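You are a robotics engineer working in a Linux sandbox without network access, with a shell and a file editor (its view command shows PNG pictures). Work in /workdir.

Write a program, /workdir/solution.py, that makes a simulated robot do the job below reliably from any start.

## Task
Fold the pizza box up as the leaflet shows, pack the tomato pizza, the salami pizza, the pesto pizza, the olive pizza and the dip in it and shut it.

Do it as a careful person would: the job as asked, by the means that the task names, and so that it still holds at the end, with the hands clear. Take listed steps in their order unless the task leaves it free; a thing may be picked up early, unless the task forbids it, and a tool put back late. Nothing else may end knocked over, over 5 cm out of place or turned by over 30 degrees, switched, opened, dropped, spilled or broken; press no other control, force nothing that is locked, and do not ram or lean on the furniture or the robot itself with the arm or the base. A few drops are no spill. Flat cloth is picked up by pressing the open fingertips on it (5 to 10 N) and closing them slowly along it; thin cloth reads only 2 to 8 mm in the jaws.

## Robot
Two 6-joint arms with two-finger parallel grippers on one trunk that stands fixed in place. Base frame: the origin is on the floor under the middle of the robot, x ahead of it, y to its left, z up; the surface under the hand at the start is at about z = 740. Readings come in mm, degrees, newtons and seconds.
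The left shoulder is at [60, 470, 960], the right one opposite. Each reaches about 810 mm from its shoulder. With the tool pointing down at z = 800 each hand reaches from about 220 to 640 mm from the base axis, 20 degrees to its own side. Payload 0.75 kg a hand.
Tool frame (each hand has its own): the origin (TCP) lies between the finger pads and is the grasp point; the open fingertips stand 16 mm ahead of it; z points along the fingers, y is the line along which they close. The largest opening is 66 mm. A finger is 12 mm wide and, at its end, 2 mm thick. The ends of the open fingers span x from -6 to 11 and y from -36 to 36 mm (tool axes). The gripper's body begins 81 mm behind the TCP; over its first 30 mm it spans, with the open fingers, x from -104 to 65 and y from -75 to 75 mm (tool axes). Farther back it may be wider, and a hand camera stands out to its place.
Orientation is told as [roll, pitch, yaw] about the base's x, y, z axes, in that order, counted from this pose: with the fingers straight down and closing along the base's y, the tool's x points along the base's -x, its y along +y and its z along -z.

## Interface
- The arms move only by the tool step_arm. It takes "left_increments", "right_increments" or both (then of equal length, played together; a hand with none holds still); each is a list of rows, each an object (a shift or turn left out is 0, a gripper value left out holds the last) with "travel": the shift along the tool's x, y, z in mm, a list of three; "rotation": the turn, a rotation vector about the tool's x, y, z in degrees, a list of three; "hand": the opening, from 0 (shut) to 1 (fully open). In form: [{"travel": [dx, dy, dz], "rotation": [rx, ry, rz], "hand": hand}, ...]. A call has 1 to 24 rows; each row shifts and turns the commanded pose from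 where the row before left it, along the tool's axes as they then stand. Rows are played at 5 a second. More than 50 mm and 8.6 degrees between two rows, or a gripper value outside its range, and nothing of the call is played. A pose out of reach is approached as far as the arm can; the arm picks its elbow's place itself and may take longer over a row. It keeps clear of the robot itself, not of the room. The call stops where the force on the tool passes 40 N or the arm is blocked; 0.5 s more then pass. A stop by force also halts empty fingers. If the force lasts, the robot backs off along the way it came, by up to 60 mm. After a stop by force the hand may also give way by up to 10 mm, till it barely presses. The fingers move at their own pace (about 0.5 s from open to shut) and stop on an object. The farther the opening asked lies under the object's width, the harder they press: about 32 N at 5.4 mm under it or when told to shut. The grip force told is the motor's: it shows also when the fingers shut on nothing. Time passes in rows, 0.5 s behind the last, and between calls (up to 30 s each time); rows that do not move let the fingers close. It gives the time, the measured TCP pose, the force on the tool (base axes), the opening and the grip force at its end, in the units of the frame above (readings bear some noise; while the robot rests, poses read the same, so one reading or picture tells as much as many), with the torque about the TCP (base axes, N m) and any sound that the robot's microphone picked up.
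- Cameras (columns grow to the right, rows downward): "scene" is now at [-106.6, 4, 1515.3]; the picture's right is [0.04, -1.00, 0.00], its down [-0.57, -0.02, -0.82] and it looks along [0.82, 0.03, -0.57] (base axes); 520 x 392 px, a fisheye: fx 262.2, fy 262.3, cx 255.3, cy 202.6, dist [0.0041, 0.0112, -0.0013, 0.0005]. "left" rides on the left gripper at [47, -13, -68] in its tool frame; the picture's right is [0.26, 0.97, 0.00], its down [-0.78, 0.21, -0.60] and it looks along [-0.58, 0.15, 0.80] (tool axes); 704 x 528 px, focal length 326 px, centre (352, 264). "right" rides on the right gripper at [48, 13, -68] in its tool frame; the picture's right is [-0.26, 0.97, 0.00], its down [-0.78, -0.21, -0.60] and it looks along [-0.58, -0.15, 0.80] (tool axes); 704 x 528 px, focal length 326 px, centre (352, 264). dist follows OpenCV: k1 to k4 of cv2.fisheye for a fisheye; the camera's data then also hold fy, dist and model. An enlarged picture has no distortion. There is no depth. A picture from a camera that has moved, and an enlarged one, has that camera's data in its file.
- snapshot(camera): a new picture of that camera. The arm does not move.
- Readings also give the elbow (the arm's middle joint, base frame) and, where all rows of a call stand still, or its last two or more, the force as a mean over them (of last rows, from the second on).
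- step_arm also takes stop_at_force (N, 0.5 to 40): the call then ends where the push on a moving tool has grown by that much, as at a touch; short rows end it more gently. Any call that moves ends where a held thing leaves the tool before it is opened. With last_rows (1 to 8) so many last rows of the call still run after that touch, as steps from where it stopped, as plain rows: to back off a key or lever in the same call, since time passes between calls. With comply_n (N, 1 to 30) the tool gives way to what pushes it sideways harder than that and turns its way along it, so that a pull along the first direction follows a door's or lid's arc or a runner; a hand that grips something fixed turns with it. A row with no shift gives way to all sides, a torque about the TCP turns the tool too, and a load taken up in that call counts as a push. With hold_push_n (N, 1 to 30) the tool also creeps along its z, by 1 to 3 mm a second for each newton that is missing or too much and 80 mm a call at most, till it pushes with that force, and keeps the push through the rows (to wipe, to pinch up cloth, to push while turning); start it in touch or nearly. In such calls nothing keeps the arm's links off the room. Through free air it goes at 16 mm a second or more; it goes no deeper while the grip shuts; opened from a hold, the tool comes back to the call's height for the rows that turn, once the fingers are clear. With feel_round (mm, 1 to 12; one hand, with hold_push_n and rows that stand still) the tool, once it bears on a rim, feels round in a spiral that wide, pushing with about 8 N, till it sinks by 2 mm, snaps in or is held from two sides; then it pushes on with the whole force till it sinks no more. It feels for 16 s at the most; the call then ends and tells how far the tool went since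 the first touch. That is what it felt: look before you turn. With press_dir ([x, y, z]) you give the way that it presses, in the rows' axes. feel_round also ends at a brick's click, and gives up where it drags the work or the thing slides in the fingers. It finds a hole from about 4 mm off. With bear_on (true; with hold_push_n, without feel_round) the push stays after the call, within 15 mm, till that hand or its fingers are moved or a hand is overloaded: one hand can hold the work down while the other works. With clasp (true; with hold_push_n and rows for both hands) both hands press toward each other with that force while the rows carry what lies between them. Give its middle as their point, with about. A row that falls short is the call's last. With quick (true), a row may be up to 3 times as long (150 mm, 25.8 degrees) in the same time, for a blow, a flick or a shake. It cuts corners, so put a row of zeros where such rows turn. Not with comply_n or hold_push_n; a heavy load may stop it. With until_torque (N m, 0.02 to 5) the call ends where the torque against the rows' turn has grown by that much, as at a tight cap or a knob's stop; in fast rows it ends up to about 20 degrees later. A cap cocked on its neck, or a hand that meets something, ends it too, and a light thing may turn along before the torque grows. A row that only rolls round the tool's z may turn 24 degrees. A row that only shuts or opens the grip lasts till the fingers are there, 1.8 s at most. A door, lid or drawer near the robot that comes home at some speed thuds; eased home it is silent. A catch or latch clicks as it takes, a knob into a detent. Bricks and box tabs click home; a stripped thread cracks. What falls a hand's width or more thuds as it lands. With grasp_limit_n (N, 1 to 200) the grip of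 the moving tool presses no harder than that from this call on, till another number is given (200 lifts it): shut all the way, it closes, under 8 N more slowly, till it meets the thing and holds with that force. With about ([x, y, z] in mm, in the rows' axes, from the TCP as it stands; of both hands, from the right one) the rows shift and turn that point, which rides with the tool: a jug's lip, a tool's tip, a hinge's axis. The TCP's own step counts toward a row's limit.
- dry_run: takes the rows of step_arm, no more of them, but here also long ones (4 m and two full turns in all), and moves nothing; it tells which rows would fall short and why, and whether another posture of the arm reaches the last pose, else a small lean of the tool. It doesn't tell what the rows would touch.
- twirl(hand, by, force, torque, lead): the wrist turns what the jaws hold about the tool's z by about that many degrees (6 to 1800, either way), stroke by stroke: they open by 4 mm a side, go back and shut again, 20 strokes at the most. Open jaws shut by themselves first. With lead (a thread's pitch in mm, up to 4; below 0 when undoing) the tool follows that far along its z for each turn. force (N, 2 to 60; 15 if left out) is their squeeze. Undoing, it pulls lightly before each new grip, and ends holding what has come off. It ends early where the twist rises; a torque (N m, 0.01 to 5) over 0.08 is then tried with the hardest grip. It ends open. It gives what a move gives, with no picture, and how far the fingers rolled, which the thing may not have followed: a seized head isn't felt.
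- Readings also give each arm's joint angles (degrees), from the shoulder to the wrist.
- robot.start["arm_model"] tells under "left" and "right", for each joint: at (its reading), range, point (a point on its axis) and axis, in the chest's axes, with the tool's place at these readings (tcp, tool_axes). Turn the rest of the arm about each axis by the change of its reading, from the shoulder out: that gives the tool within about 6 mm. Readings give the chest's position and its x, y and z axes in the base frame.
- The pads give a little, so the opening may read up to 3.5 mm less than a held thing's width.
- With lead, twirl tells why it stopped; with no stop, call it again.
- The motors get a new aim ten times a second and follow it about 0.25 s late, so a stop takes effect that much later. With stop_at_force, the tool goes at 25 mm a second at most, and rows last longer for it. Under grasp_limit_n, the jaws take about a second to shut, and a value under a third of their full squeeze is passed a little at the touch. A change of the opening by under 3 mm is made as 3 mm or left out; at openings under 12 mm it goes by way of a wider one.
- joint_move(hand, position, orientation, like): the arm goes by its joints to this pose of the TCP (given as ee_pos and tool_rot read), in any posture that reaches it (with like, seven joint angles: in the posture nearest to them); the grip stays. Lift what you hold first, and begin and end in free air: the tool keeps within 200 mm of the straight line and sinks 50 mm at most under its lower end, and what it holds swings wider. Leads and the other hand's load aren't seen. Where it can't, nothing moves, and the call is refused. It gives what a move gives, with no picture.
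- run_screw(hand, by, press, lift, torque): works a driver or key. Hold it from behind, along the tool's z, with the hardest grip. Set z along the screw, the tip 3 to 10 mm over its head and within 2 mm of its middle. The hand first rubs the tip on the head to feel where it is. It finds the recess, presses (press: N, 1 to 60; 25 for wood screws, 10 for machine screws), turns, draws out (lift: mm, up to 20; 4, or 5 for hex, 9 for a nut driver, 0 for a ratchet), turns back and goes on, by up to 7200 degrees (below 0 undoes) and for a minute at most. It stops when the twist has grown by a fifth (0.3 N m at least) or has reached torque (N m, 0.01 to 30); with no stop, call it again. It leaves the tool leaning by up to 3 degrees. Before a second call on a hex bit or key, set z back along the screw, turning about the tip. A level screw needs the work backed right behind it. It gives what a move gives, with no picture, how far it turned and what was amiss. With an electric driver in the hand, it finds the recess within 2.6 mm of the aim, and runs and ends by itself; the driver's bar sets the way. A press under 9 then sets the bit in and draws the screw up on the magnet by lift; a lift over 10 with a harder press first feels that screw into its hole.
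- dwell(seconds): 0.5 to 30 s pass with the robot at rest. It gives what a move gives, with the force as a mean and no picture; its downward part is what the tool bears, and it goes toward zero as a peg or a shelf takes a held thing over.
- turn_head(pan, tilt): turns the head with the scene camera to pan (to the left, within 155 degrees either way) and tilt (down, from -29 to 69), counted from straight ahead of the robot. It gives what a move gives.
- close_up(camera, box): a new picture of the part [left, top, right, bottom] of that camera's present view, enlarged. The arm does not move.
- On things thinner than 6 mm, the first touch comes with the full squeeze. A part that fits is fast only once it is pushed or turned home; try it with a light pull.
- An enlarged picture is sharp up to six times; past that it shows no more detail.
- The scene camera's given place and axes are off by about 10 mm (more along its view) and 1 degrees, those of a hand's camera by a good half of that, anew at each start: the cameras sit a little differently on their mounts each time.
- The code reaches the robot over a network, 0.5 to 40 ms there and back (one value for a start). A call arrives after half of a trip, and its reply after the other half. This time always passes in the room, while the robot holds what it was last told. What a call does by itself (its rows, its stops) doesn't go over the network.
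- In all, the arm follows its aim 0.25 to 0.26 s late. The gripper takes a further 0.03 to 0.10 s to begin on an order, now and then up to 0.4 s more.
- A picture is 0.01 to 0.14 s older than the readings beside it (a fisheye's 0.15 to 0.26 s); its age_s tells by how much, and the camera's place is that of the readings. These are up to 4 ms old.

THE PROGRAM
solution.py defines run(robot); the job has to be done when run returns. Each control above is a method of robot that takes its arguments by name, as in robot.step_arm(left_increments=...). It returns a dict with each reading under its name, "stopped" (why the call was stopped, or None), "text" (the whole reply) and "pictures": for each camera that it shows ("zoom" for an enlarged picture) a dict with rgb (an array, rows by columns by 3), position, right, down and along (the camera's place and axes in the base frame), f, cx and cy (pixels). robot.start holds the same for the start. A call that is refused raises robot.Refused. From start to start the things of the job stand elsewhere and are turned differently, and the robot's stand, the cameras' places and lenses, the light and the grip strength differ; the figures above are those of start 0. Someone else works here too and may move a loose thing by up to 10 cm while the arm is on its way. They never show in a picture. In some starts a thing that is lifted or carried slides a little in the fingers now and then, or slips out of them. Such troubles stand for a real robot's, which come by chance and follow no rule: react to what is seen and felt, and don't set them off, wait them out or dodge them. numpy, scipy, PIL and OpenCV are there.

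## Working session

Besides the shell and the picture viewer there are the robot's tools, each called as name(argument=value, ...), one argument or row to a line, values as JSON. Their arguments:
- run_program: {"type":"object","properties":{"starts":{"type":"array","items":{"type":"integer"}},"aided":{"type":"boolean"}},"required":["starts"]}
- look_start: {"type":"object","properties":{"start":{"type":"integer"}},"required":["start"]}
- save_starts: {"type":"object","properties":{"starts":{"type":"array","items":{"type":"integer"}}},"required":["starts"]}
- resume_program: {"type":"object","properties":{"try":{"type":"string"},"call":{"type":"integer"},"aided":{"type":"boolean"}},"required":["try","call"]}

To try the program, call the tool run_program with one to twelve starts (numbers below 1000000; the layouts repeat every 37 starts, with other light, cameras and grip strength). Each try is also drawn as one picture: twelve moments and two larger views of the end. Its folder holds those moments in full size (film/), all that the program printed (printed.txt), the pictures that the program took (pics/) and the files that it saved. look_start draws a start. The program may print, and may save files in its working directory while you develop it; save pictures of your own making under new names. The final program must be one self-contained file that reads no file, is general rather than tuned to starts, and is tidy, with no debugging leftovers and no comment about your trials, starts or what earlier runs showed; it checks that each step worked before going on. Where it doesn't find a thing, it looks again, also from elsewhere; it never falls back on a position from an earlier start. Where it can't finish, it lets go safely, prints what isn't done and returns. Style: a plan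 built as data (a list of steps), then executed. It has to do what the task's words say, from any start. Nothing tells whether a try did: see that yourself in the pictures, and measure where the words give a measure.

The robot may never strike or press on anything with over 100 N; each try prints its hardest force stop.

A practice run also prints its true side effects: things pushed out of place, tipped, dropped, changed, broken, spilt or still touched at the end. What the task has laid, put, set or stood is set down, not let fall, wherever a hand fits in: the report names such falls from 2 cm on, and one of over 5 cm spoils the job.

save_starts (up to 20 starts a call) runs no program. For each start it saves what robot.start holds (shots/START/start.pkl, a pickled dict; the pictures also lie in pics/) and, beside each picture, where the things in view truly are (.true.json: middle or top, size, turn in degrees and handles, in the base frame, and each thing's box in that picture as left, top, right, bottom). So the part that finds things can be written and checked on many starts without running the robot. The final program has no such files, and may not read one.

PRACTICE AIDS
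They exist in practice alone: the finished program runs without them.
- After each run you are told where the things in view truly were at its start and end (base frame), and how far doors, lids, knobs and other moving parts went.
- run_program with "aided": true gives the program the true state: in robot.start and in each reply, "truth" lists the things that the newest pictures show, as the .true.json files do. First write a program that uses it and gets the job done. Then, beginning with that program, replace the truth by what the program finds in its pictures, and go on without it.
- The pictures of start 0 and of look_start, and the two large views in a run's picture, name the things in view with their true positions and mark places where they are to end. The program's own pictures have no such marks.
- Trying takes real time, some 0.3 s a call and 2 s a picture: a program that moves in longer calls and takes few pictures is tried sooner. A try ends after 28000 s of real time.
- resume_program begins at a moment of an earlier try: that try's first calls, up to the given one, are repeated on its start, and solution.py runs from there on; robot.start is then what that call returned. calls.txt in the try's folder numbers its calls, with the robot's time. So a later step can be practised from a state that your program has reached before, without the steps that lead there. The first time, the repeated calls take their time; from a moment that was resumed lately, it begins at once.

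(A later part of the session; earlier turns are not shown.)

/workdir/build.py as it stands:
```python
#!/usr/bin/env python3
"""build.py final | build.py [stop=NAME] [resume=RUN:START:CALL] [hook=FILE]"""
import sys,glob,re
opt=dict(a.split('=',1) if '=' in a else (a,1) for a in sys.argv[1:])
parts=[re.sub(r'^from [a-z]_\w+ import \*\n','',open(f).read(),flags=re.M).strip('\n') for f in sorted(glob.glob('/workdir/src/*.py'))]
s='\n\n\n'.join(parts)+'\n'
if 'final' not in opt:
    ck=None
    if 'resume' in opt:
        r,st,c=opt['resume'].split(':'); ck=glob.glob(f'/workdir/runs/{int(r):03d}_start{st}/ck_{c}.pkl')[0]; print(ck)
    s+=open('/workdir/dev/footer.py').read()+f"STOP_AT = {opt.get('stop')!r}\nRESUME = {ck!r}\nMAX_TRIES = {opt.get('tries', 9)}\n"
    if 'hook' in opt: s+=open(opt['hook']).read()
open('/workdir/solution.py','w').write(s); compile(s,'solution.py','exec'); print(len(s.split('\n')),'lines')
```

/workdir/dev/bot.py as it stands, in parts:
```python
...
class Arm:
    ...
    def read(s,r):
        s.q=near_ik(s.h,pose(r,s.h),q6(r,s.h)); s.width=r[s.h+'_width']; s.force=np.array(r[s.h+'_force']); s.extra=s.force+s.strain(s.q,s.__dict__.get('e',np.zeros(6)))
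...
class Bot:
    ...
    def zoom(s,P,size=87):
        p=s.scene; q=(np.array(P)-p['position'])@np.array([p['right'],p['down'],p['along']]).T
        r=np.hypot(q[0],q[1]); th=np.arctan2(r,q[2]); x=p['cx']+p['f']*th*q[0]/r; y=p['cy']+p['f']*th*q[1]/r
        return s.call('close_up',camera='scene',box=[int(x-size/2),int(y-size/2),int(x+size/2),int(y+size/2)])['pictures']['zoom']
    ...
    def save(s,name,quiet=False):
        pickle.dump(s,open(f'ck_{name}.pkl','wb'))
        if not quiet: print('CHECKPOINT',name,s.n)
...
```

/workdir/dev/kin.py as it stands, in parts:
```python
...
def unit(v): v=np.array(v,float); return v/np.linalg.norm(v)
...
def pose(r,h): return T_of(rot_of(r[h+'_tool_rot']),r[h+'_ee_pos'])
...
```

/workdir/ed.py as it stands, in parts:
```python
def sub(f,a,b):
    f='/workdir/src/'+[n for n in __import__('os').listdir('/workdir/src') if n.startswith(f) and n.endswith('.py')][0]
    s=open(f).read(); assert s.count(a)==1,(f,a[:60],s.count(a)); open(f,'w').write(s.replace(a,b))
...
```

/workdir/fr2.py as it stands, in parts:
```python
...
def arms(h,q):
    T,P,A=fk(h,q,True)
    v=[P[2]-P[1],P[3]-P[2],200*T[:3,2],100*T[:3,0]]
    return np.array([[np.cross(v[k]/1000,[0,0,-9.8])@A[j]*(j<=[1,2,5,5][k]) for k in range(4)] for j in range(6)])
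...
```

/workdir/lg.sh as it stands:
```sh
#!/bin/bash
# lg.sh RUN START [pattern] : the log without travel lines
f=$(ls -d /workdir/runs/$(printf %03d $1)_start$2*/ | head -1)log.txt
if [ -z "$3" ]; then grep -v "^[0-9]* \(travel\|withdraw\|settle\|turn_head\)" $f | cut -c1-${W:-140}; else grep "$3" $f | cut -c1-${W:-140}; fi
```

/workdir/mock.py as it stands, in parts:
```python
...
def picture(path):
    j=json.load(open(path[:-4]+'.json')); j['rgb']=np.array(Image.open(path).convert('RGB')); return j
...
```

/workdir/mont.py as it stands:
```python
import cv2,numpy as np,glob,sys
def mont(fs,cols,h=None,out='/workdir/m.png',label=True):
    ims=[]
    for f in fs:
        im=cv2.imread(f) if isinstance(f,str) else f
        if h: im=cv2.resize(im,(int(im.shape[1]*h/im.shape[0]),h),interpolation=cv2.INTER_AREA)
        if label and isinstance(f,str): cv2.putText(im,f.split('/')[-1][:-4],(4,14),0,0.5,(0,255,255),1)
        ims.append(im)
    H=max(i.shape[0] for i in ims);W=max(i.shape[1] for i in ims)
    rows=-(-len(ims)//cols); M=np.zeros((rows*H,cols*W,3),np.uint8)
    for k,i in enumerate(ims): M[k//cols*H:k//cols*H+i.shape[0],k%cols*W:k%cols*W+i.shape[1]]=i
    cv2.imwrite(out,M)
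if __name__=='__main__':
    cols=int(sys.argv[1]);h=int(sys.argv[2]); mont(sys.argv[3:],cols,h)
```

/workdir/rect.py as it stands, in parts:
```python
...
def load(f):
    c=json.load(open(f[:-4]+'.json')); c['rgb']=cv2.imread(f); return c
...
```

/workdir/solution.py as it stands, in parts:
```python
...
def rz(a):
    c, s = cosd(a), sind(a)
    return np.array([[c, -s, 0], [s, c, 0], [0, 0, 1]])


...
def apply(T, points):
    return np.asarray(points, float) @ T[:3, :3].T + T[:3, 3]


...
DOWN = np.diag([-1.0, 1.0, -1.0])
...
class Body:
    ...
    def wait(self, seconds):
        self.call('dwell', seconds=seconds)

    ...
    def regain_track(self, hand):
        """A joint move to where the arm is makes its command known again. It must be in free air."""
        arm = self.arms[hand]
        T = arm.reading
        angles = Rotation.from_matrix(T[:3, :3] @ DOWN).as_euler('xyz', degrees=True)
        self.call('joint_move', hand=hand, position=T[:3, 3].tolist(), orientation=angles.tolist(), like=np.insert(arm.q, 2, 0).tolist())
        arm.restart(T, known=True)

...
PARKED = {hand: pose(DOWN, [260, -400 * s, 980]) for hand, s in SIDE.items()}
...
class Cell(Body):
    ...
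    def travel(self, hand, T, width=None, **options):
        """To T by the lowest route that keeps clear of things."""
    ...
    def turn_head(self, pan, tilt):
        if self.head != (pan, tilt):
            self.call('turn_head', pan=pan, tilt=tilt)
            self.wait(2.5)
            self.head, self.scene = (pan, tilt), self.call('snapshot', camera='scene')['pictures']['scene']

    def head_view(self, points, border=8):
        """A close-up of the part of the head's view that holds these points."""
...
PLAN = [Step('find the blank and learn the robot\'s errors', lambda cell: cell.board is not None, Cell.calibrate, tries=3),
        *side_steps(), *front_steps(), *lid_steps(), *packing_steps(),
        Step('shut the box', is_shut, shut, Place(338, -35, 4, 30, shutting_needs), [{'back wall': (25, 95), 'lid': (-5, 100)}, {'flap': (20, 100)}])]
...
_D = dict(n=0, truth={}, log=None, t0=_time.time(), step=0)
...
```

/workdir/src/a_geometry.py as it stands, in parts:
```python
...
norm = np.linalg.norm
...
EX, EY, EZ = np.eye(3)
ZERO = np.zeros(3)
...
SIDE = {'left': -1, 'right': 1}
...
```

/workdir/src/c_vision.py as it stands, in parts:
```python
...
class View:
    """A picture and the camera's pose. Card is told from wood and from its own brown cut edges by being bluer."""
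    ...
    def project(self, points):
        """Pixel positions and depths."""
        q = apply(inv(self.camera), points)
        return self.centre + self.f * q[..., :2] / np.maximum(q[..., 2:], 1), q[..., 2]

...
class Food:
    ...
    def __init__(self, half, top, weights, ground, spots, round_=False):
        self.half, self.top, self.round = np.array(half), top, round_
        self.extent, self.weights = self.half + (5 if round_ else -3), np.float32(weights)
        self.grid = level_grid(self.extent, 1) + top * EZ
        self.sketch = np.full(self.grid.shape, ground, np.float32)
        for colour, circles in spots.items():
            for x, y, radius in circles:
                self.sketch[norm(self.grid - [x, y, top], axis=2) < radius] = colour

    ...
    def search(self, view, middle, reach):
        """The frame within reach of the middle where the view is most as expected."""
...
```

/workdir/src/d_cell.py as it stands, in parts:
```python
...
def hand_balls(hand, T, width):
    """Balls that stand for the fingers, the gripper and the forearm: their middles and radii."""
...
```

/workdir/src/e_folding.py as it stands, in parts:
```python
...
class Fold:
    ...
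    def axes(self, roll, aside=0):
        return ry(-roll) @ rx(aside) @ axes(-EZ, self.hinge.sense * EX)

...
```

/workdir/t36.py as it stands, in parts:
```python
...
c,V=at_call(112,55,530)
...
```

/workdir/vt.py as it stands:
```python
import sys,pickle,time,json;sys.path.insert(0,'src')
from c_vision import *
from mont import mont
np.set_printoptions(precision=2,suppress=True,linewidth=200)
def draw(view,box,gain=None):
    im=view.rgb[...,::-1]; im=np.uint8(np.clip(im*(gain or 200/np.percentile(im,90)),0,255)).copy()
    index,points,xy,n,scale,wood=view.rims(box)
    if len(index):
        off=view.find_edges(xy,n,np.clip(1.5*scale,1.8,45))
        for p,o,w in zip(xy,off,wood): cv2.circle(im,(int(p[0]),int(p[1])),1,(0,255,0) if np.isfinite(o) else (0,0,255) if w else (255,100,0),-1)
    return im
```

```bash
cd /workdir; W=175 ./lg.sh 114 86 '.' | sed -n '/^950 ==== ATT/,/^962/p'; cat /tmp/bash_jobs.1000/554d51fe0323/stdout; cat fin.py | head -40
```

```text
950 ==== ATTEMPT pack the dip fw=89 wt=86 iw=93 bw=34 flap=48 fs=89 ffe=90 fbe=87 fwg=90 ns=90 nfe=90 nbe=89 nwg=96 box337,-31,741,4,0
951 travel l:e[-1.6  0.3 -0.2] F[-4.  4. -0.] w65.6 g0.1  
953 travel l:e[-1.1 -0.6 -0.1] F[-5.  4.  0.] w65.6 g0.1  
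954 close_in l:e[-1.5  1.4 -1.8] F[-4.  1.  1.] w65.6 g0.1 dip571,66,763,86,0 
955 settle l:e[-0.  -0.2 -0.5] F[-1.  1. -1.] w65.6 g0.1  
956 pack l:e[ 0.7 -1.2  1.3] F[ 4. -2. -2.] w0.0 g8.8  
957 pack l:e[ 0.7 -1.2  1.6] F[ 3. -3. -2.] w0.0 g8.9  
958 back_out l:e[ 0.8 -0.   0.5] F[ 4. -3. -1.] w0.0 g8.8  
959 travel l:e[-0.1 -1.1  2.3] F[ 2. -2. -0.] w0.0 g8.4  
960 withdraw l:e[-1.4 -1.4  2.2] F[ 2. -2. -1.] w66.0 g0.0  
963 LOOK [337.5 -35.1 740. ] 3.4 d[ 0.5 -4.1] -0.6 m646/27 rms0.41 iw=102.3(93) bw=31.3(34) lid=2.9(-1)
965 travel l:e[ 1.2 -0.   0.9] F[ 2. -1.  0.] w66.0 g0.0  
966 withdraw l:e[ 1.  -0.   0.8] F[ 3. -1.  0.] w66.0 g0.1  
967 travel r:e[1.  0.4 1.8] F[3. 2. 0.] w66.0 g0.1  
968 withdraw r:e[ 0.4 -0.1  1.5] F[2. 1. 0.] w66.0 g0.1  
969 ==== RESULT 950 pack the dip  t2734
969 ==== ATTEMPT pack the dip fw=89 wt=86 iw=93 bw=34 flap=48 fs=89 ffe=90 fbe=87 fwg=90 ns=90 nfe=90 nbe=89 nwg=96 box337,-31,741,4,0
970 travel r:e[ 1.3 -0.5  1. ] F[-2. -1. -0.] w66.0 g0.1  
971 withdraw r:e[1.4 0.  1.1] F[-2. -1.  0.] w66.0 g0.0  
972 travel l:e[-195.3  221.9   76.6] F[-3.  2.  0.] w66.0 g0.0  
973 travel l:e[-90.3 105.8  51.2] F[-3.  2.  1.] w66.0 g0.1  
974 travel l:e[ 0.2 -0.1  2.1] F[-0.  1.  1.] w66.0 g0.1  
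976 travel l:e[-0.2 -0.2 -0.2] F[-5.  4. -0.] w66.0 g0.0  
977 close_in l:e[-1.2  0.1  0.3] F[ 0. -0.  2.] w66.0 g0.0  
978 pack l:e[-1.4  0.8 -1.8] F[-3.  3.  4.] w44.2 g5.4 dip570,66,763,86,0 
979 pack l:e[-1.4  0.8 -1.8] F[-4.  1.  4.] w44.2 g5.6 dip571,66,763,86,0 
981 carry l:e[ 0.5 -0.7  0.4] F[ 1. -2. -2.] w44.2 g5.4 dip573,65,816,86,0 
982 travel l:e[212.9  84.6  23.3] F[ 2. -2.  0.] w24.8 g0.1 dip570,62,763,88,0 stopped in row 6 (left hand): the held thing left the tool; the commanded pose is now the measur
983 carry l:e[-0.1 -0.3  0.3] F[ 2. -3.  1.] w0.0 g19.2  
984 travel l:e[-1.3 -2.6 -1.5] F[ 3. -1.  0.] w0.0 g18.9  
985 withdraw l:e[-2.1 -1.4 -1.7] F[ 4. -2.  0.] w65.6 g0.1  
987 withdraw l:e[-0.2  0.3 -0.4] F[ 2. -1. -1.] w65.6 g0.0  
988 travel r:e[ 1.1  0.4 -0.9] F[3. 1. 1.] w66.0 g0.2  
989 withdraw r:e[ 0.9  0.4 -0.9] F[ 4.  2. -1.] w66.0 g0.0  
991 withdraw r:e[-0.8 -0.2  0.1] F[ 0. -0. -2.] w66.0 g0.0  
994 LOOK [337.4 -35.3 740. ] 3.4 d[ 0.4 -4.3] -0.6 m618/26 rms0.38 iw=102.5(93) bw=31.3(34) lid=2.9(-1)
996 travel l:e[ 1.  -0.5 -0.2] F[ 2. -1. -1.] w65.6 g0.0  
997 withdraw l:e[ 0.9 -0.4 -0.3] F[ 3.  0. -0.] w65.6 g0.1  
998 travel r:e[0.2 0.1 0.1] F[2. 1. 0.] w66.0 g0.0  
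999 withdraw r:e[-0.2 -0.5  0.5] F[3. 1. 1.] w66.0 g0.1  
1000 ==== RESULT 969 pack the dip  t2828
1000 ==== ATTEMPT pack the dip fw=89 wt=86 iw=93 bw=34 flap=48 fs=89 ffe=90 fbe=87 fwg=90 ns=90 nfe=90 nbe=89 nwg=96 box337,-31,741,4,0
1001 travel r:e[ 0.3 -0.7  0.8] F[-2. -2.  1.] w66.0 g0.2  
1002 withdraw r:e[ 0.5 -0.5  0.9] F[-2. -2. -0.] w66.0 g0.1  
1003 travel l:e[-195.   225.3   75.9] F[-2.  1. -1.] w65.6 g0.0  
1004 travel l:e[-88.8 107.5  50. ] F[-2.  3. -0.] w65.6 g0.0  
1005 travel l:e[ 1.6 -0.4 -0.2] F[ 1. -1.  1.] w65.6 g0.0  
1007 travel l:e[ 1.3 -0.9 -1.6] F[ 2. -1.  1.] w65.6 g0.0  
1008 close_in l:e[-3.4  2.4 -4.8] F[-5.  4.  1.] w65.6 g0.1  
1009 settle l:e[-1.4  1.3 -1.6] F[ 2. -2. -1.] w65.6 g0.1  
1010 settle l:e[0.2 0.1 0.2] F[-0.  1. -0.] w65.6 g0.0  
1011 pack l:e[ 1.6 -0.6  3.3] F[ 1. -1.  1.] w44.5 g3.0 dip570,62,764,88,0 
1012 pack l:e[ 1.7 -0.7  3.4] F[ 1. -1.  0.] w44.5 g3.8  
1014 carry l:e[ 1.  -1.2  7.1] F[-1.  2. -2.] w29.2 g0.0 dip585,102,771,65,78 stopped in row 5 (left hand): the held thing left the tool; the commanded pose is now the measure
1015 carry l:e[0.1 0.  0.6] F[ 1. -1.  1.] w0.0 g6.2  
1016 travel l:e[ 124.7 -139.8  -84.6] F[ 4. -3. -2.] w0.0 g6.5  
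1017 travel l:e[-0.1 -1.1 -0.9] F[ 3. -2.  0.] w0.0 g6.3  
1018 withdraw l:e[-0.6 -0.4 -1.6] F[ 3. -2.  1.] w66.0 g0.0  
1020 withdraw l:e[-1.  -0.5  0.9] F[ 3. -2.  1.] w66.0 g0.0  
1021 travel r:e[ 0.3  0.2 -0.8] F[ 4.  2. -0.] w66.0 g0.1  
1022 withdraw r:e[ 0.2  0.2 -0.8] F[4. 2. 1.] w66.0 g0.0  
1024 withdraw r:e[-0.4 -0.5  0.3] F[-0.  1. -2.] w66.0 g0.1  
1027 LOOK [337.3 -35.2 740. ] 3.4 d[ 0.3 -4.2] -0.6 m625/28 rms0.38 iw=102.7(93) bw=31.3(34) lid=2.9(-1)
1029 travel l:e[ 0.4 -0.   0.9] F[ 2. -1.  0.] w66.0 g0.1  
1030 withdraw l:e[0.3 0.2 0.9] F[ 2. -1.  0.] w66.0 g0.0  
1031 travel r:e[0.7 0.1 0.2] F[2. 1. 0.] w66.0 g0.0  
1032 withdraw r:e[0.6 0.  0.1] F[3. 1. 0.] w66.0 g0.0  
1035 travel r:e[ 1.1  0.9 -3.9] F[-2. -5. -1.] w66.0 g0.0  
1037 travel r:e[-1.7  1.   0. ] F[ 2.  1. -0.] w66.0 g0.1  
1038 withdraw r:e[-1.8  0.7 -0.2] F[2. 1. 1.] w66.0 g0.1  
1039 travel r:e[-0.8 -0.8 -2.5] F[-4. -2. -1.] w66.0 g0.0  
1041 travel r:e[ 0.3  1.9 -0.6] F[3. 1. 1.] w66.0 g0.1  
1042 withdraw r:e[ 0.3  1.4 -0.7] F[2. 1. 1.] w66.0 g0.1  
1043 travel l:e[-1.   1.1  0.9] F[-4.  3. -2.] w66.0 g0.1  
1045 travel l:e[ 0.6 -2.  -0.3] F[ 2. -1. -1.] w66.0 g0.1  
1046 withdraw l:e[ 0.1 -1.7 -0.3] F[ 3. -2. -0.] w66.0 g0.1  
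1047 travel l:e[-0.2  0.7 -1.2] F[-2.  3. -1.] w66.0 g0.0  
1049 travel l:e[ 1.2 -2.  -0.6] F[ 2. -2.  1.] w66.0 g0.1  
1050 withdraw l:e[ 0.9 -1.8 -0.5] F[ 2. -1.  0.] w66.0 g0.1  
1050 ==== RESULT 1000 pack the dip  t2916
1050 ==== ATTEMPT pack the dip fw=89 wt=86 iw=93 bw=34 flap=48 fs=89 ffe=90 fbe=87 fwg=90 ns=90 nfe=90 nbe=89 nwg=96 box337,-31,741,4,0
1051 travel l:e[ 0.3 -1.8 -0.3] F[-2.  1. -1.] w66.0 g0.1  
1052 withdraw l:e[ 0.4 -1.9 -0.1] F[-2.  1. -2.] w66.0 g0.1  
1053 travel r:e[-0.2 -0.8 -0.9] F[-3. -2.  1.] w66.0 g0.0  
1054 withdraw r:e[ 0.  -0.4 -0.8] F[-2. -2. -1.] w66.0 g0.0  
1057 LOOK [337.4 -35.2 740. ] 3.4 d[ 0.4 -4.2] -0.6 m626/26 rms0.39 iw=102.7(93) bw=31.3(34) lid=2.9(-1)
1059 travel l:e[ 1.7 -0.   0.6] F[ 2. -1.  1.] w66.0 g0.1  
1060 withdraw l:e[ 1.2 -0.2  0.5] F[3. 0. 0.] w66.0 g0.1  
1061 travel r:e[1.2 0.2 0.5] F[3. 2. 0.] w66.0 g0.1  
1062 withdraw r:e[1.  0.1 0.4] F[4. 0. 1.] w66.0 g0.1  
1065 travel r:e[-1.  -0.8 -2.2] F[-2. -5. -1.] w66.0 g0.0  
1067 travel r:e[0.5 1.9 1.8] F[3. 2. 2.] w66.0 g0.1  
1068 withdraw r:e[0.3 1.7 1.7] F[4. 2. 0.] w66.0 g0.0  
1069 travel r:e[ 2.1 -0.4 -1. ] F[-3. -3. -1.] w66.0 g0.0  
1071 travel r:e[-1.2  1.6  1.1] F[3. 2. 0.] w66.0 g0.0  
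1072 withdraw r:e[-1.4  1.5  1. ] F[2. 1. 1.] w66.0 g0.0  
1073 travel l:e[0.  0.5 0.4] F[-3.  2. -0.] w66.0 g0.2  
1075 travel l:e[ 1.7  1.3 -0.9] F[ 3. -1. -0.] w66.0 g0.0  
1076 withdraw l:e[ 1.5  1.5 -1. ] F[ 2. -2.  1.] w66.0 g0.1  
1077 travel l:e[ 1.7  1.1 -2.6] F[-2.  2. -2.] w66.0 g0.2  
1079 travel l:e[ 0.5 -0.4  0.7] F[ 2. -1.  1.] w66.0 g0.1  
1080 withdraw l:e[0.5 0.4 0.7] F[ 2. -2. -0.] w66.0 g0.1  
1080 ==== RESULT 1050 pack the dip  t2972
1080 ==== ATTEMPT pack the dip fw=89 wt=86 iw=93 bw=34 flap=48 fs=89 ffe=90 fbe=87 fwg=90 ns=90 nfe=90 nbe=89 nwg=96 box337,-31,741,4,0
1081 travel l:e[ 0.5  0.7 -0.2] F[-2.  1. -2.] w66.0 g0.1  
1082 withdraw l:e[ 0.6  0.6 -0.1] F[-2.  1. -0.] w66.0 g0.1  
1083 travel r:e[-0.8 -0.2 -0. ] F[-2. -1.  0.] w66.0 g0.0  
1084 withdraw r:e[-0.5  0.  -0. ] F[-2. -1. -1.] w66.0 g0.1  
1087 LOOK [337.4 -35.1 740. ] 3.4 d[ 0.4 -4.1] -0.6 m621/28 rms0.41 iw=102.8(93) bw=31.3(34) lid=2.9(-1)
1089 travel l:e[ 2.1 -0.3  0. ] F[ 3. -2. -0.] w66.0 g0.0  
1090 withdraw l:e[ 1.9 -0.2 -0.1] F[ 2. -1.  0.] w66.0 g0.1  
1091 travel r:e[ 1.3 -1.   0.5] F[2. 0. 2.] w66.0 g0.0  
1092 withdraw r:e[ 1.1 -1.1  0.4] F[2. 2. 1.] w66.0 g0.0  
1095 travel r:e[ 0.1 -0.7 -1.4] F[-2. -5. -1.] w66.0 g0.1  
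1097 travel r:e[0.3 1.6 1.1] F[2. 2. 0.] w66.0 g0.1  
1098 withdraw r:e[-0.2  1.2  1. ] F[ 2.  1. -1.] w66.0 g0.1  
1099 travel r:e[-2.7 -0.8 -0.8] F[-2. -2. -1.] w66.0 g0.2  
1101 travel r:e[1.2 1.  0.2] F[3. 1. 1.] w66.0 g0.1  
1102 withdraw r:e[1.  0.9 0.1] F[3. 2. 0.] w66.0 g0.1  
1103 travel l:e[0.8 1.2 0.8] F[-4.  2. -2.] w66.0 g0.0  
1105 travel l:e[ 1.5 -0.9 -1.4] F[ 2. -2.  1.] w66.0 g0.0  
1106 withdraw l:e[ 0.7 -0.5 -1.3] F[ 3. -2.  0.] w66.0 g0.1  
1107 travel l:e[1.9 0.4 1.2] F[-2.  3. -1.] w66.0 g0.1  
1109 travel l:e[-0.7  0.3  1. ] F[ 3. -2.  1.] w66.0 g0.1  
1110 withdraw l:e[-0.6  0.7  0.9] F[ 2. -2.  1.] w66.0 g0.0  
1110 ==== RESULT 1080 pack the dip  t3031
1110 ==== ATTEMPT pack the dip fw=89 wt=86 iw=93 bw=34 flap=48 fs=89 ffe=90 fbe=87 fwg=90 ns=90 nfe=90 nbe=89 nwg=96 box337,-31,741,4,0
1111 travel l:e[ 1.7  1.1 -0.4] F[-3.  2. -1.] w66.0 g0.1  
1112 withdraw l:e[ 1.8  0.9 -0.2] F[-2.  2. -1.] w66.0 g0.1  
1113 travel r:e[-0.2 -0.2 -1. ] F[-2. -1. -0.] w66.0 g0.1  
1114 withdraw r:e[-0.1  0.7 -0.8] F[-2. -1. -1.] w66.0 g0.2  
1117 LOOK [337.4 -35.1 740. ] 3.4 d[ 0.4 -4.1] -0.6 m624/27 rms0.41 iw=102.8(93) bw=31.3(34) lid=2.9(-1)
1119 travel l:e[ 1.4  0.9 -0.1] F[ 3. -1.  1.] w66.0 g0.0  
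1120 withdraw l:e[ 1.3  1.4 -0.1] F[ 3. -0.  0.] w66.0 g0.0  
1121 travel r:e[-0.3 -0.6  0.7] F[2. 1. 2.] w66.0 g0.1  
1122 withdraw r:e[-0.4 -0.5  0.6] F[3. 1. 2.] w66.0 g0.0  
1125 travel r:e[ 0.6 -2.3 -1.5] F[-2. -3. -1.] w66.0 g0.1  
1127 travel r:e[ 0.  -0.1  1. ] F[3. 0. 0.] w66.0 g0.1  
1128 withdraw r:e[-0.1 -0.2  0.9] F[1. 2. 1.] w66.0 g0.1  
1129 travel r:e[ 0.1 -2.1 -1.5] F[-2. -2. -1.] w66.0 g0.1  
1131 travel r:e[-0.2  1.7 -0.3] F[3. 2. 1.] w66.0 g0.0  
1132 withdraw r:e[-0.7  1.3 -0.5] F[2. 1. 0.] w66.0 g0.1  
1133 travel l:e[1.8 0.4 0.6] F[-3.  4. -1.] w66.0 g0.1  
1135 travel l:e[2.8 1.  2.6] F[ 3. -1. -1.] w66.0 g0.0  
1136 withdraw l:e[2.6 1.1 2.5] F[ 3. -1.  0.] w66.0 g0.0  
1137 travel l:e[ 2.1  0.2 -0.7] F[-2.  3. -2.] w66.0 g0.1  
1139 travel l:e[ 0.2 -1.5  0.8] F[ 2. -2.  2.] w66.0 g0.1  
1140 withdraw l:e[ 0.3 -1.   0.7] F[ 3. -1.  1.] w66.0 g0.1  
1140 ==== RESULT 1110 pack the dip  t3091
1140 ==== ATTEMPT pack the dip fw=89 wt=86 iw=93 bw=34 flap=48 fs=89 ffe=90 fbe=87 fwg=90 ns=90 nfe=90 nbe=89 nwg=96 box337,-31,741,4,0
1141 travel l:e[1.7 1.2 0.6] F[-3.  2. -2.] w66.0 g0.0  
1142 withdraw l:e[1.8 1.1 0.7] F[-2.  2.  0.] w66.0 g0.0  
1143 travel r:e[ 0.5 -0.9  0.1] F[-2. -2. -0.] w66.0 g0.1  
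1144 withdraw r:e[ 0.7 -0.7  0.3] F[-3. -2.  0.] w66.0 g0.0  
1147 LOOK [337.4 -35.1 740. ] 3.4 d[ 0.4 -4.1] -0.6 m637/28 rms0.41 iw=102.7(93) bw=31.3(34) lid=2.9(-1)
1149 travel l:e[1.9 1.2 1.2] F[2. 0. 0.] w66.0 g0.0  
1150 withdraw l:e[1.8 1.3 1.1] F[ 2. -1.  0.] w66.0 g0.0  
1151 travel r:e[ 1.1 -0.7  1. ] F[3. 2. 1.] w66.0 g0.0  
1152 withdraw r:e[ 0.9 -0.7  0.9] F[4. 0. 0.] w66.0 g0.1  
1155 travel r:e[ 0.3 -0.1 -1.1] F[-2. -4. -1.] w66.0 g0.1  
1157 travel r:e[2.1 2.5 0.9] F[3. 2. 0.] w66.0 g0.1  
1158 withdraw r:e[2.  2.4 0.8] F[3. 2. 1.] w66.0 g0.0  
1159 travel r:e[ 0.9 -0.9 -0.4] F[-2. -2. -1.] w66.0 g0.2  
1161 travel r:e[1.4 0.3 2.4] F[3. 1. 1.] w66.0 g0.0  
1162 withdraw r:e[ 1.1 -0.4  2.3] F[3. 1. 0.] w66.0 g0.0  
1163 travel l:e[2.2 1.6 0.1] F[-4.  3. -2.] w66.0 g0.2  
1165 travel l:e[ 2.  -1.7 -0.3] F[ 3. -1.  0.] w66.0 g0.1  
1166 withdraw l:e[ 2.  -1.3 -0.6] F[ 3. -0.  0.] w66.0 g0.1  
1167 travel l:e[0.4 0.6 0.8] F[-2.  3. -1.] w66.0 g0.2  
1169 travel l:e[ 1.1 -0.3  1.3] F[ 2. -1.  1.] w66.0 g0.1  
1170 withdraw l:e[ 1.  -0.2  1.2] F[ 2. -1.  1.] w66.0 g0.0  
1170 ==== RESULT 1140 pack the dip  t3152
1170 END fw=89 wt=86 iw=93 bw=34 flap=48 fs=89 ffe=90 fbe=87 fwg=90 ns=90 nfe=90 nbe=89 nwg=96 box337,-31,741,4,0
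2
40
inset 3 {}
   tom 36 like min 0.03 p20 0.89 med 0.92 err med [-0.99 -0.36] maxabs [354.38 530.84]
   sal 36 like min 0.86 p20 0.89 med 0.92 err med [-1.12 -0.38] maxabs [2.51 3.35]
   pes 36 like min 0.77 p20 0.80 med 0.87 err med [-0.59  0.34] maxabs [1.5  3.87]
   oli 40 like min 0.31 p20 0.87 med 0.93 err med [ 0.08 -0.5 ] maxabs [322.01 145.18]
   dip 40 like min 0.42 p20 0.92 med 0.93 err med [-1.16  0.15] maxabs [268.41 238.31]
inset 5 {'oli': 19}
   tom 36 like min 0.12 p20 0.91 med 0.93 err med [-1.05 -0.37] maxabs [353.87 531.56]
   sal 36 like min 0.90 p20 0.93 med 0.94 err med [-1.41 -0.5 ] maxabs [2.77 3.46]
   pes 36 like min 0.82 p20 0.85 med 0.89 err med [-0.67  0.55] maxabs [1.81 4.09]
   oli 40 like min 0.31 p20 0.91 med 0.94 err med [-2.18  0.02] maxabs [332.84 157.86]
   dip 40 like min 0.42 p20 0.92 med 0.93 err med [-1.16  0.15] maxabs [268.41 238.31]
#!/usr/bin/env python3
"""fin.py RUN : per start, the attempts per step, the food's last true places in the box and the end state"""
import sys,glob,re,numpy as np,collections
for d in sorted(glob.glob(f'/workdir/runs/{int(sys.argv[1]):03d}_start*'),key=lambda d:int(d.split('start')[-1])):
    L=open(d+'/log.txt').read().split('\n'); print('==',d.split('/')[-1],open(d+'/printed.txt').read().strip().replace('\n',' / ')[:700])
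    n=collections.Counter(re.sub(r' (?:[a-z]+=|box\d).*','',l.split('ATTEMPT ')[1]).strip() for l in L if 'ATTEMPT' in l)
    print('   repeats:',', '.join(f"{k.replace('the ','')} x{v}" for k,v in n.items() if v>1))
    sh=[l for l in L if 'ATTEMPT shut' in l]
    if sh:
        g=lambda k:[float(x) for x in re.search(k+r'(-?\d+,-?\d+,-?\d+,-?\d+,-?\d+)',sh[0]).group(1).split(',')]
        b=g(' box'); a=np.radians(b[3]); R=np.array([[np.cos(a),np.sin(a)],[-np.sin(a),np.cos(a)]]); out=[]
        head='\n'.join(L[:L.index(sh[0])])
        for k in ('tom','sal','pes','oli','dip'):
            m=re.findall(' '+k+r'(-?\d+,-?\d+,-?\d+,-?\d+,-?\d+)',head)
            if m: f=[float(x) for x in m[-1].split(',')]; p=R@(np.array(f[:2])-b[:2]); out.append(f'{k} {p[0]:.0f},{p[1]:.0f} z{f[2]:.0f} y{(f[3]-b[3])%180-90:.0f} t{f[4]:.0f}')
        print('  ',' | '.join(out))
    print('  ',[l for l in L if ' END ' in l][-1:] )
```

```bash
cd /workdir; W=165 ./lg.sh 116 113 '.' | grep -B7 -A1 "held thing" | head -24; W=150 ./lg.sh 116 111 '.' | sed -n '/^289 STAND/,/^300/p'; grep "====" runs/116_start111/log.txt | tail -22 | cut -c1-70; cat runs/116_start111/printed.txt
```

```text
266 travel l:e[ 0.3 -0.6  0.2] F[-3.  2. -1.] w65.9 g0.0  
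267 withdraw l:e[ 0.4 -0.7  0.4] F[-2.  1. -1.] w65.9 g0.1  
268 travel r:e[-0.1 -2.2 -0.2] F[-3. -2. -0.] w65.9 g0.0  
270 travel r:e[-0.3 -2.  -1. ] F[-3. -3. -1.] w65.9 g0.1  
271 close_in r:e[ 0.1 -1.3 -0.6] F[2. 1. 1.] w65.9 g0.1  
272 pack r:e[-0.2 -1.1 -0.8] F[ 2.  1. -1.] w50.0 g0.0  
273 pack r:e[-0.5 -1.1 -0.6] F[-1. -1. -1.] w42.0 g2.8 dip542,-185,764,-90,0 
275 carry r:e[ 0.7 -1.9  1.7] F[ 0. -0. -2.] w33.8 g0.0 dip535,-190,764,-111,1 stopped in row 5 (right hand): the held thing left the tool; the commanded pose is now
276 carry r:e[-0.1  0.   0.2] F[-1. -1. -0.] w0.0 g20.3 dip536,-192,763,-114,0 
289 STAND right [ 496.3 -115.9  723.7] -103 ([499.0, -117.0, 761.0], -178.0, 78)
290 travel r:e[-1.4  0.8 -0.4] F[-5. -3.  0.] w0.0 g24.6  
291 stand_up r:e[1.4 1.5 0.9] F[2. 0. 2.] w0.0 g24.9  
292 settle r:e[2.  1.3 0.7] F[ 4.  4. -2.] w0.0 g24.7  
293 settle r:e[1.9 1.2 0.9] F[ 5.  4. -2.] w0.0 g24.9  
294 settle r:e[1.9 1.2 1. ] F[ 5.  4. -1.] w0.0 g24.3  
295 stand_up r:e[-0.7  0.1 -1.2] F[ 0. -0. -2.] w0.0 g24.6 dip497,-153,760,-162,78 
296 travel r:e[-0.3  1.1 -1. ] F[ 5.  3. -0.] w65.8 g0.0  
298 travel r:e[ 69.6  79.2 -26. ] F[ 3.  2. -2.] w65.8 g0.0  
299 travel r:e[0.9 0.1 0.1] F[ 3.  3. -1.] w65.8 g0.0  
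300 withdraw r:e[ 0.8 -0.2  0.1] F[ 2.  1. -0.] w65.8 g0.1  
137 ==== ATTEMPT pack the salami pizza box342,-43,741,3,0
164 ==== RESULT 137 pack the salami pizza ok t404
164 ==== ATTEMPT pack the pesto pizza box342,-43,741,3,0
184 ==== RESULT 164 pack the pesto pizza  t454
184 ==== ATTEMPT pack the pesto pizza box342,-43,741,3,0
208 ==== RESULT 184 pack the pesto pizza ok t518
208 ==== ATTEMPT pack the olive pizza box342,-43,741,3,0
233 ==== RESULT 208 pack the olive pizza ok t581
233 ==== ATTEMPT pack the dip box342,-43,741,3,0
257 ==== RESULT 233 pack the dip  t634
257 ==== ATTEMPT pack the dip box342,-43,741,3,0
284 ==== RESULT 257 pack the dip  t707
284 ==== ATTEMPT pack the dip box342,-43,741,3,0
309 ==== RESULT 284 pack the dip  t783
309 ==== ATTEMPT pack the dip box342,-43,741,3,0
340 ==== RESULT 309 pack the dip  t884
340 ==== ATTEMPT pack the dip box342,-43,741,3,0
371 ==== RESULT 340 pack the dip  t985
371 ==== ATTEMPT pack the dip box342,-43,741,3,0
404 ==== RESULT 371 pack the dip  t1064
404 ==== ATTEMPT pack the dip box342,-43,741,3,0
433 ==== RESULT 404 pack the dip ok t1119
pack the dip: dropped on purpose
pack the dip: dropped on purpose
pack the dip: the dip is not where it was
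pack the dip: the dip is not where it was
pack the dip: the dip is not where it was
pack the dip: dropped on purpose
MB 164 calls 433 first not done: None
```

```bash
cd /workdir; grep -H "held thing" runs/10[5-9]_*/log.txt runs/11*_*/log.txt | grep " carry \| travel \| shove " | sed 's#runs/##; s#/log.txt##; s/F\[[^]]*\]//' | cut -c1-150; grep -c " HELD " runs/10[5-9]_*/log.txt runs/11*_*/log.txt | awk -F: '{s+=$2} END {print s}'; cat /tmp/bash_jobs.1000/554d51fe0323/stdout | tail -7
```

```text
114_start38:988 carry r:e[  1.4   1.4 -17.3]  w28.5 g0.0 pes616,-151,759,-91,0 stopped in row 4 (right hand): the held thing left the tool; the comman
114_start38:1045 carry r:e[-1.5  0.3 -1.2]  w26.3 g0.1 oli295,9,752,-87,0 stopped in row 6 (right hand): the held thing left the tool; the commanded p
114_start38:1046 carry r:e[ 0.5 -0.8 -0.4]  w20.0 g0.0  stopped in row 1 (right hand): the held thing left the tool; the commanded pose is now the mea
114_start86:982 travel l:e[212.9  84.6  23.3]  w24.8 g0.1 dip570,62,763,88,0 stopped in row 6 (left hand): the held thing left the tool; the commanded
114_start86:1014 carry l:e[ 1.  -1.2  7.1]  w29.2 g0.0 dip585,102,771,65,78 stopped in row 5 (left hand): the held thing left the tool; the commanded 
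116_start113:275 carry r:e[ 0.7 -1.9  1.7]  w33.8 g0.0 dip535,-190,764,-111,1 stopped in row 5 (right hand): the held thing left the tool; the command
126
   dip 40 like min 0.42 p20 0.92 med 0.93 err med [-1.16  0.15] maxabs [268.41 238.31]
inset 5 {'oli': 19}
   tom 36 like min 0.12 p20 0.91 med 0.93 err med [-1.05 -0.37] maxabs [353.87 531.56]
   sal 36 like min 0.90 p20 0.93 med 0.94 err med [-1.41 -0.5 ] maxabs [2.77 3.46]
   pes 36 like min 0.82 p20 0.85 med 0.89 err med [-0.67  0.55] maxabs [1.81 4.09]
   oli 40 like min 0.31 p20 0.91 med 0.94 err med [-2.18  0.02] maxabs [332.84 157.86]
   dip 40 like min 0.42 p20 0.92 med 0.93 err med [-1.16  0.15] maxabs [268.41 238.31]
```

```bash
cd /workdir; cat ah.py | head -30; sleep 200; cat /tmp/bash_jobs.1000/554d51fe0323/stdout | tail -7; cat ed.py
```

```text
"""collect the in-hand pictures (as_held) of runs: path, checkpoint, hand, food name"""
from mock import *
import re
def cases(runs):
    for run in runs:
      for d in sorted(glob.glob(f'/workdir/runs/{run:03d}_start*')):
        try: L=open(d+'/log.txt').read().split('\n'); open(d+'/calls.txt')
        except: continue
        calls=[l.split() for l in open(d+'/calls.txt')]
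        shots=[int(x[0]) for x in calls if x[0].isdigit() and x[-1] in('snapshot','close_up')]
        files=sorted(glob.glob(d+'/pics/*.png'),key=lambda f:int(f.split('/')[-1].split('_')[0]))
        own=[f for f in files if not f.split('/')[-1].startswith('000')]
        off=len(own)-len(shots)
        ck=None
        for i,l in enumerate(L):
            if 'ATTEMPT' in l: ck=int(l.split()[0])
            p=l.split()
            if len(p)>2 and p[1]=='travel' and i+1<len(L) and L[i+1].split()[1:2]==['carry'] and int(L[i+1].split()[0])==int(p[0])+2:
                n=int(p[0])+1; hand='left' if p[2][0]=='l' else 'right'
                m=re.findall(r' (tom|sal|pes|oli|dip)(-?\d+,-?\d+,-?\d+,-?\d+,-?\d+)',l)
                if not m or n not in shots: continue
                k=shots.index(n)+off
                if k<0: continue
                m=max(m,key=lambda x:int(x[1].split(',')[2]))
                name=[f for f in FOOD if f.startswith(m[0])][0]
                yield d,ck,n,hand,name,[int(x) for x in m[1].split(',')],own[k]
if __name__=='__main__':
    for c in cases([108,109,110,112,113]): print(c[0][-11:],*c[1:6],c[6].split('/')[-1])
   dip 40 like min 0.42 p20 0.92 med 0.93 err med [-1.16  0.15] maxabs [268.41 238.31]
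inset 6 {'oli': 19}
   tom 36 like min 0.16 p20 0.91 med 0.93 err med [-1.03 -0.39] maxabs [353.86 531.79]
   sal 36 like min 0.91 p20 0.93 med 0.94 err med [-1.47 -0.45] maxabs [2.82 3.48]
   pes 36 like min 0.84 p20 0.86 med 0.90 err med [-0.73  0.55] maxabs [1.97 4.1 ]
   oli 40 like min 0.33 p20 0.91 med 0.94 err med [-2.16  0.02] maxabs [323.65 144.81]
   dip 40 like min 0.42 p20 0.92 med 0.93 err med [-1.16  0.15] maxabs [268.41 238.31]
def sub(f,a,b):
    f='/workdir/src/'+[n for n in __import__('os').listdir('/workdir/src') if n.startswith(f) and n.endswith('.py')][0]
    s=open(f).read(); assert s.count(a)==1,(f,a[:60],s.count(a)); open(f,'w').write(s.replace(a,b))
def cut(f,a,b,new):
    """replace from the start of a up to the start of b (None: the end)"""
    f='/workdir/src/'+[n for n in __import__('os').listdir('/workdir/src') if n.startswith(f) and n.endswith('.py')][0]
    s=open(f).read(); assert s.count(a)==1,(f,a[:60],s.count(a)); i=s.index(a); j=len(s) if b is None else s.index(b,i)
    open(f,'w').write(s[:i]+new+s[j:])
```

```bash
cd /workdir; cat > lat.py <<'E'
import glob,re,sys,pickle,numpy as np
out=[]
for run in sys.argv[1:]:
  for d in sorted(glob.glob(f'runs/{run}_start*')):
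    L=open(d+'/log.txt').read()
    for m in re.finditer(r'(\d+) ==== ATTEMPT pack the (\w+)(.*?)==== RESULT',L,re.S):
        n,k,body=m.groups(); name=k+' pizza' if k!='dip' else k
        T=pickle.load(open(f'{d}/ck_{n}.pkl','rb'))[2]['truth'][name]; p0=np.array(T['centre'][:2]); p=p0; e=None; ec=None
        for l in body.split('\n')[1:]:
            w=l.split()
            if len(w)<2: continue
            if w[1] in('close_in','settle','pack','descend'):
                q=re.search(' '+k[:3]+r'(-?\d+),(-?\d+),',l)
                if q: p=np.array(q.groups(),float)
                ee=np.array(re.search(r'e\[(.*?)\]',l).group(1).split(),float)
                if w[1]=='pack': e=ee; hand=w[2][0]
                else: ec=ee
            elif e is not None: break
        if e is not None and np.linalg.norm(p-p0)<20:
            a=np.radians(T['yaw']); lat=np.array([-np.sin(a),np.cos(a)]); lat*=np.sign(lat[0])
            if k=='dip': lat=(p-p0)/(np.linalg.norm(p-p0)+1e-9)
            out.append((k[:3],hand,(p-p0)@lat,ec[:2]@lat,e[2],d[5:],n,p0))
for k in ('tom','sal','pes','oli','dip'):
    a=np.array([o[2:5] for o in out if o[0]==k]); print(k,len(a),'shift mean %.1f sd %.1f'%(a[:,0].mean(),a[:,0].std()),'servo mean %.1f sd %.1f'%(a[:,1].mean(),a[:,1].std()),'rest sd %.1f'%(a[:,0]-a[:,1]).std(),'ez',np.percentile(a[:,2],[5,50,95]).round(1))
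for o in sorted(out,key=lambda o:-abs(o[2]))[:12]: print(o[0],o[1],'%.1f servo %.1f ez %.1f'%o[2:5],*o[5:])
E
python3 lat.py 113 114 115 116
```

```text
tom 36 shift mean -0.5 sd 1.1 servo mean -0.1 sd 0.7 rest sd 1.2 ez [-2.2  0.   4.5]
sal 47 shift mean -0.3 sd 1.6 servo mean -0.1 sd 0.9 rest sd 1.5 ez [-2.5  1.   4.1]
pes 44 shift mean 0.3 sd 1.5 servo mean -0.0 sd 1.1 rest sd 1.3 ez [-2.7  0.2  7.3]
oli 39 shift mean 0.3 sd 2.8 servo mean 0.3 sd 1.1 rest sd 2.1 ez [-3.4  0.7  8.7]
dip 49 shift mean 0.9 sd 0.7 servo mean 0.3 sd 0.6 rest sd 0.8 ez [-4.1 -1.1  2.1]
oli l 9.2 servo 2.5 ez 8.2 116_start86 147 [578.  64.]
oli l 9.0 servo 3.8 ez 13.4 116_start86 175 [587.  61.]
oli l 6.1 servo 1.8 ez 3.3 115_start86 151 [578.  64.]
pes r 5.0 servo -0.5 ez 11.1 114_start38 978 [ 611. -152.]
sal r -4.0 servo -0.2 ez -0.7 113_start54 931 [542. -27.]
oli l 3.8 servo 2.9 ez 14.2 116_start86 211 [590.  61.]
oli l 3.6 servo 1.3 ez 3.6 114_start86 925 [577.  67.]
sal r 3.0 servo -0.9 ez 6.6 115_start112 117 [594. -53.]
oli r -3.0 servo -0.8 ez -0.8 116_start118 166 [540. -28.]
sal l -3.0 servo -1.1 ez -1.8 114_start81 859 [530. 168.]
pes r 3.0 servo 2.0 ez 8.1 115_start113 137 [527. -10.]
tom l -3.0 servo -0.5 ez -2.1 115_start115 85 [533. 209.]
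```

```bash
cd /workdir; python3 - <<'E'
from ed import *
sub('c',"self.half + (5 if round_ else -3)","self.half + (5 if round_ else -5)")
E
cat > t44.py <<'E'
from mock import *
from t42 import shots
def hand_view_at(c,d,path):
    """the view, with the arm's reading recovered from the picture's stated camera"""
    hand=path[:-4].split('_')[-1]; arm=c.arms[hand]; p=picture(path)
    first=picture(f'{d}/pics/000_{hand}.png')
    m0=pose(axes(unit([-0.58,-0.15*SIDE[hand],0.8]),EY),ZERO)
    return p
if __name__=='__main__':
    d='runs/116_start86'; print(open(d+'/calls.txt').read()[:300]); print(json.load(open(d+'/pics/174_left.json')))
E
python3 t44.py; cat t36.py | head -30
```

```text
1 0.8 s joint_move
2 0.8 s snapshot
3 1.6 s joint_move
4 1.6 s snapshot
5 4.1 s step_arm
6 4.8 s step_arm
7 7.4 s step_arm
8 8.1 s step_arm
9 9.2 s turn_head
10 12.2 s dwell
11 12.2 s snapshot
12 12.3 s close_up
13 19.2 s step_arm
14 19.2 s snapshot
15 24.2 s step_arm
16 24.2 s snapshot
17 28.7 s st
{'position': [552.0, 176.6, 900.1], 'right': [0.9653, 0.2608, -0.0138], 'down': [0.1288, -0.429, 0.8941], 'along': [0.2273, -0.8648, -0.4477], 'f': 325.9, 'cx': 352.0, 'cy': 264.0, 'age_s': 0.018}
from mock import *
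c,V=at_call(112,55,530)
print({k:round(v) for k,v in c.box.angles.items() if abs(v)>1})
true=c.box.folded({'near back ear':76,'near side':72})
show(V,true,420)
for a in range(-20,116,8):
    b=true.folded({'near back ear':a}); among=carried_by([['near back ear']])
    print(a,[round(float(agreement(v,b,1.5,among=among)),2) for v in V])
```

```bash
cd /workdir; cp solution.py /tmp/sol_dev.py; cat > hook_cam.py <<'E'
PLAN[:] = []
def HOOK(cell):
    for h in SIDE: cell.regain_track(h)
    cell.travel('right', PARKED['right'])
    cell.turn_head(0, 45)
    for R in (rz(90) @ DOWN, rz(0) @ DOWN):
        T = pose(R, [380, 100, 1000]); cell.travel('left', T); cell.wait(1)
        v = cell.head_view(apply(T, [[x, y, z] for x in (-120, 120) for y in (-90, 90) for z in (-200, 30)]))
        import cv2
        img = np.ascontiguousarray(cell.robot.snapshot(camera='scene')['pictures']['scene']['rgb'])
        _pk.dump((cell.arms['left'].reading, v.camera), open(f'cam_{_D["n"]}.pkl', 'wb'))
E
./build.py hook=hook_cam.py; grep -n "class View" -A22 src/c_vision.py
```

```text
2414 lines
158:class View:
159-    """A picture and the camera's pose. Card is told from wood and from its own brown cut edges by being bluer."""
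160-
161-    def __init__(self, picture, camera):
162-        self.camera, self.f, self.centre = camera, picture['f'], np.array([picture['cx'], picture['cy']])
163-        self.rgb = cv2.GaussianBlur(np.float32(picture['rgb']), (0, 0), 0.7)
164-        self.warmth, self.fields = np.log((self.rgb[..., 0] + 8) / (self.rgb[..., 2] + 8)), {}
165-
166-    def project(self, points):
167-        """Pixel positions and depths."""
168-        q = apply(inv(self.camera), points)
169-        return self.centre + self.f * q[..., :2] / np.maximum(q[..., 2:], 1), q[..., 2]
170-
171-    def colours(self, frame, grid):
172-        xy, depth = self.project(apply(frame, grid))
173-        return sample(self.rgb, np.where(depth[..., None] > 20, np.clip(xy, -9, 9999), -9))
174-
175-    def rims(self, box):
176-        """The card's edges that should show: which, their places, pixels, outward pixel normals, pixels per mm,
177-        and where bare wood shows in place of the card."""
178-        points, normals, along, facing, seen = box.edges_seen_from(self.camera[:3, 3])
179-        xy, depth = self.project(points)
180-        seen &= (depth > 25) & (xy > 4).all(1) & (xy < np.array(self.rgb.shape[1::-1]) - 4).all(1)
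```

run_program(
  starts=[37],
  aided=true,
)

```text
start 37: the program ran to its end; ended at 20 s after 15 calls; force stops 0; side effects: none; picture: runs/117_start37/film.png
truly, at the start (base frame, mm): pizza box middle [361.0, -110.0, 741.0], turned -4.0 degrees; tomato pizza middle [612.0, 162.0, 759.0], turned -91.0 degrees; pizza box inside top [361.0, -108.0, 743.0], turned -4.0 degrees; salami pizza middle [606.0, 64.0, 759.0], turned -96.0 degrees; pesto pizza middle [599.0, -33.0, 759.0], turned -92.0 degrees; olive pizza middle [592.0, -131.0, 759.0], turned -97.0 degrees; dip middle [586.0, -222.0, 763.0], turned -94.0 degrees; pizza box front wall middle [352.0, -226.0, 741.0], turned to -0.0 degrees (shut 90.0, open 0.0); pizza box wall top middle [350.0, -254.0, 741.0], turned to -0.0 degrees (shut 90.0, open 0.0); pizza box inner wall middle [348.0, -282.0, 741.0], turned to 0.0 degrees (shut 90.0, open 0.0); pizza box right front ear middle [464.0, -235.0, 741.0], turned to -0.0 degrees (shut 90.0, open 0.0); pizza box left front ear middle [241.0, -218.0, 741.0], turned to -0.0 degrees (shut 90.0, open 0.0); pizza box right side middle [473.0, -118.0, 741.0], turned to 0.0 degrees (shut 90.0, open 0.0); pizza box left side middle [250.0, -101.0, 741.0], turned to 0.0 degrees (shut 90.0, open 0.0); battery barrel middle [348.0, -447.0, 783.0], turned -90.0 degrees; microphone handle middle [468.0, -457.0, 792.0], turned -90.0 degrees
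truly, at the end (base frame, mm): pizza box middle [361.0, -110.0, 741.0], turned -4.0 degrees; tomato pizza middle [612.0, 162.0, 759.0], turned -91.0 degrees; pizza box inside top [361.0, -108.0, 743.0], turned -4.0 degrees; salami pizza middle [606.0, 64.0, 759.0], turned -96.0 degrees; pesto pizza middle [599.0, -33.0, 759.0], turned -92.0 degrees; olive pizza middle [592.0, -131.0, 759.0], turned -97.0 degrees; dip middle [586.0, -222.0, 763.0], turned -94.0 degrees; battery barrel middle [348.0, -447.0, 783.0], turned -90.0 degrees; slim battery middle [348.0, -499.0, 769.0], turned -180.0 degrees; cell holder middle [348.0, -487.0, 753.0], turned -90.0 degrees; pizza box lid middle [378.0, 118.0, 741.0], turned to 0.0 degrees (shut 90.0, open 0.0); slim battery middle [348.0, -539.0, 769.0], turned -180.0 degrees; pizza box back wall middle [370.0, 7.0, 741.0], turned to -0.0 degrees (shut 90.0, open 0.0); pizza box right lid wing middle [480.0, 114.0, 741.0], turned to 0.0 degrees (shut 90.0, open 0.0); pizza box inner wall middle [348.0, -282.0, 741.0], turned to 0.0 degrees (shut 90.0, open 0.0); pizza box left lid wing middle [277.0, 129.0, 741.0], turned to 0.0 degrees (shut 90.0, open 0.0)
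truly, parts that move: pizza box front wall turns from 90 (shut) to 0 (open) degrees: -0 at the start, -0 to -0 on the way, -0 at the end; pizza box wall top turns from 90 (shut) to 0 (open) degrees: -0 at the start, -0 to -0 on the way, -0 at the end; pizza box inner wall turns from 90 (shut) to 0 (open) degrees: 0 at the start, 0 to 0 on the way, 0 at the end; pizza box right front ear turns from 90 (shut) to 0 (open) degrees: -0 at the start, -0 to -0 on the way, -0 at the end; pizza box left front ear turns from 90 (shut) to 0 (open) degrees: -0 at the start, -0 to -0 on the way, -0 at the end; pizza box right side turns from 90 (shut) to 0 (open) degrees: 0 at the start, 0 to 0 on the way, 0 at the end; pizza box left side turns from 90 (shut) to 0 (open) degrees: 0 at the start, 0 to 0 on the way, 0 at the end; pizza box lid flap turns from 90 (shut) to 0 (open) degrees: 0 at the start, 0 to 0 on the way, 0 at the end
MB 115 calls 13 first not done: None
```

```bash
cd /workdir; cat > t45.py <<'E'
from mock import *
d='runs/117_start37'; Z=sorted(glob.glob(d+'/pics/*zoom.png')); K=sorted(glob.glob(d+'/cam_*.pkl'),key=lambda f:int(f.split('_')[-1][:-4])); out=[]
for i,(z,k) in enumerate(zip(Z,K)):
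    T,cam=pickle.load(open(k,'rb')); p=picture(z); v=View(p,cam); im=np.ascontiguousarray(np.uint8(255*(p['rgb']/255)**0.45))
    m,r=hand_balls('left',T,66); xy,dep=v.project(m)
    for j in range(20): cv2.circle(im,tuple(np.int32(xy[j]).tolist()),int(r[j]*v.f/dep[j]),(255,0,0) if j==14 else (0,255,0),1)
    Image.fromarray(im).save(f'/tmp/h{i}.png'); out.append(f'/tmp/h{i}.png')
import os; os.system('python3 mont.py 2 700 '+' '.join(out))
E
python3 t45.py
```

```text
(no output)
```

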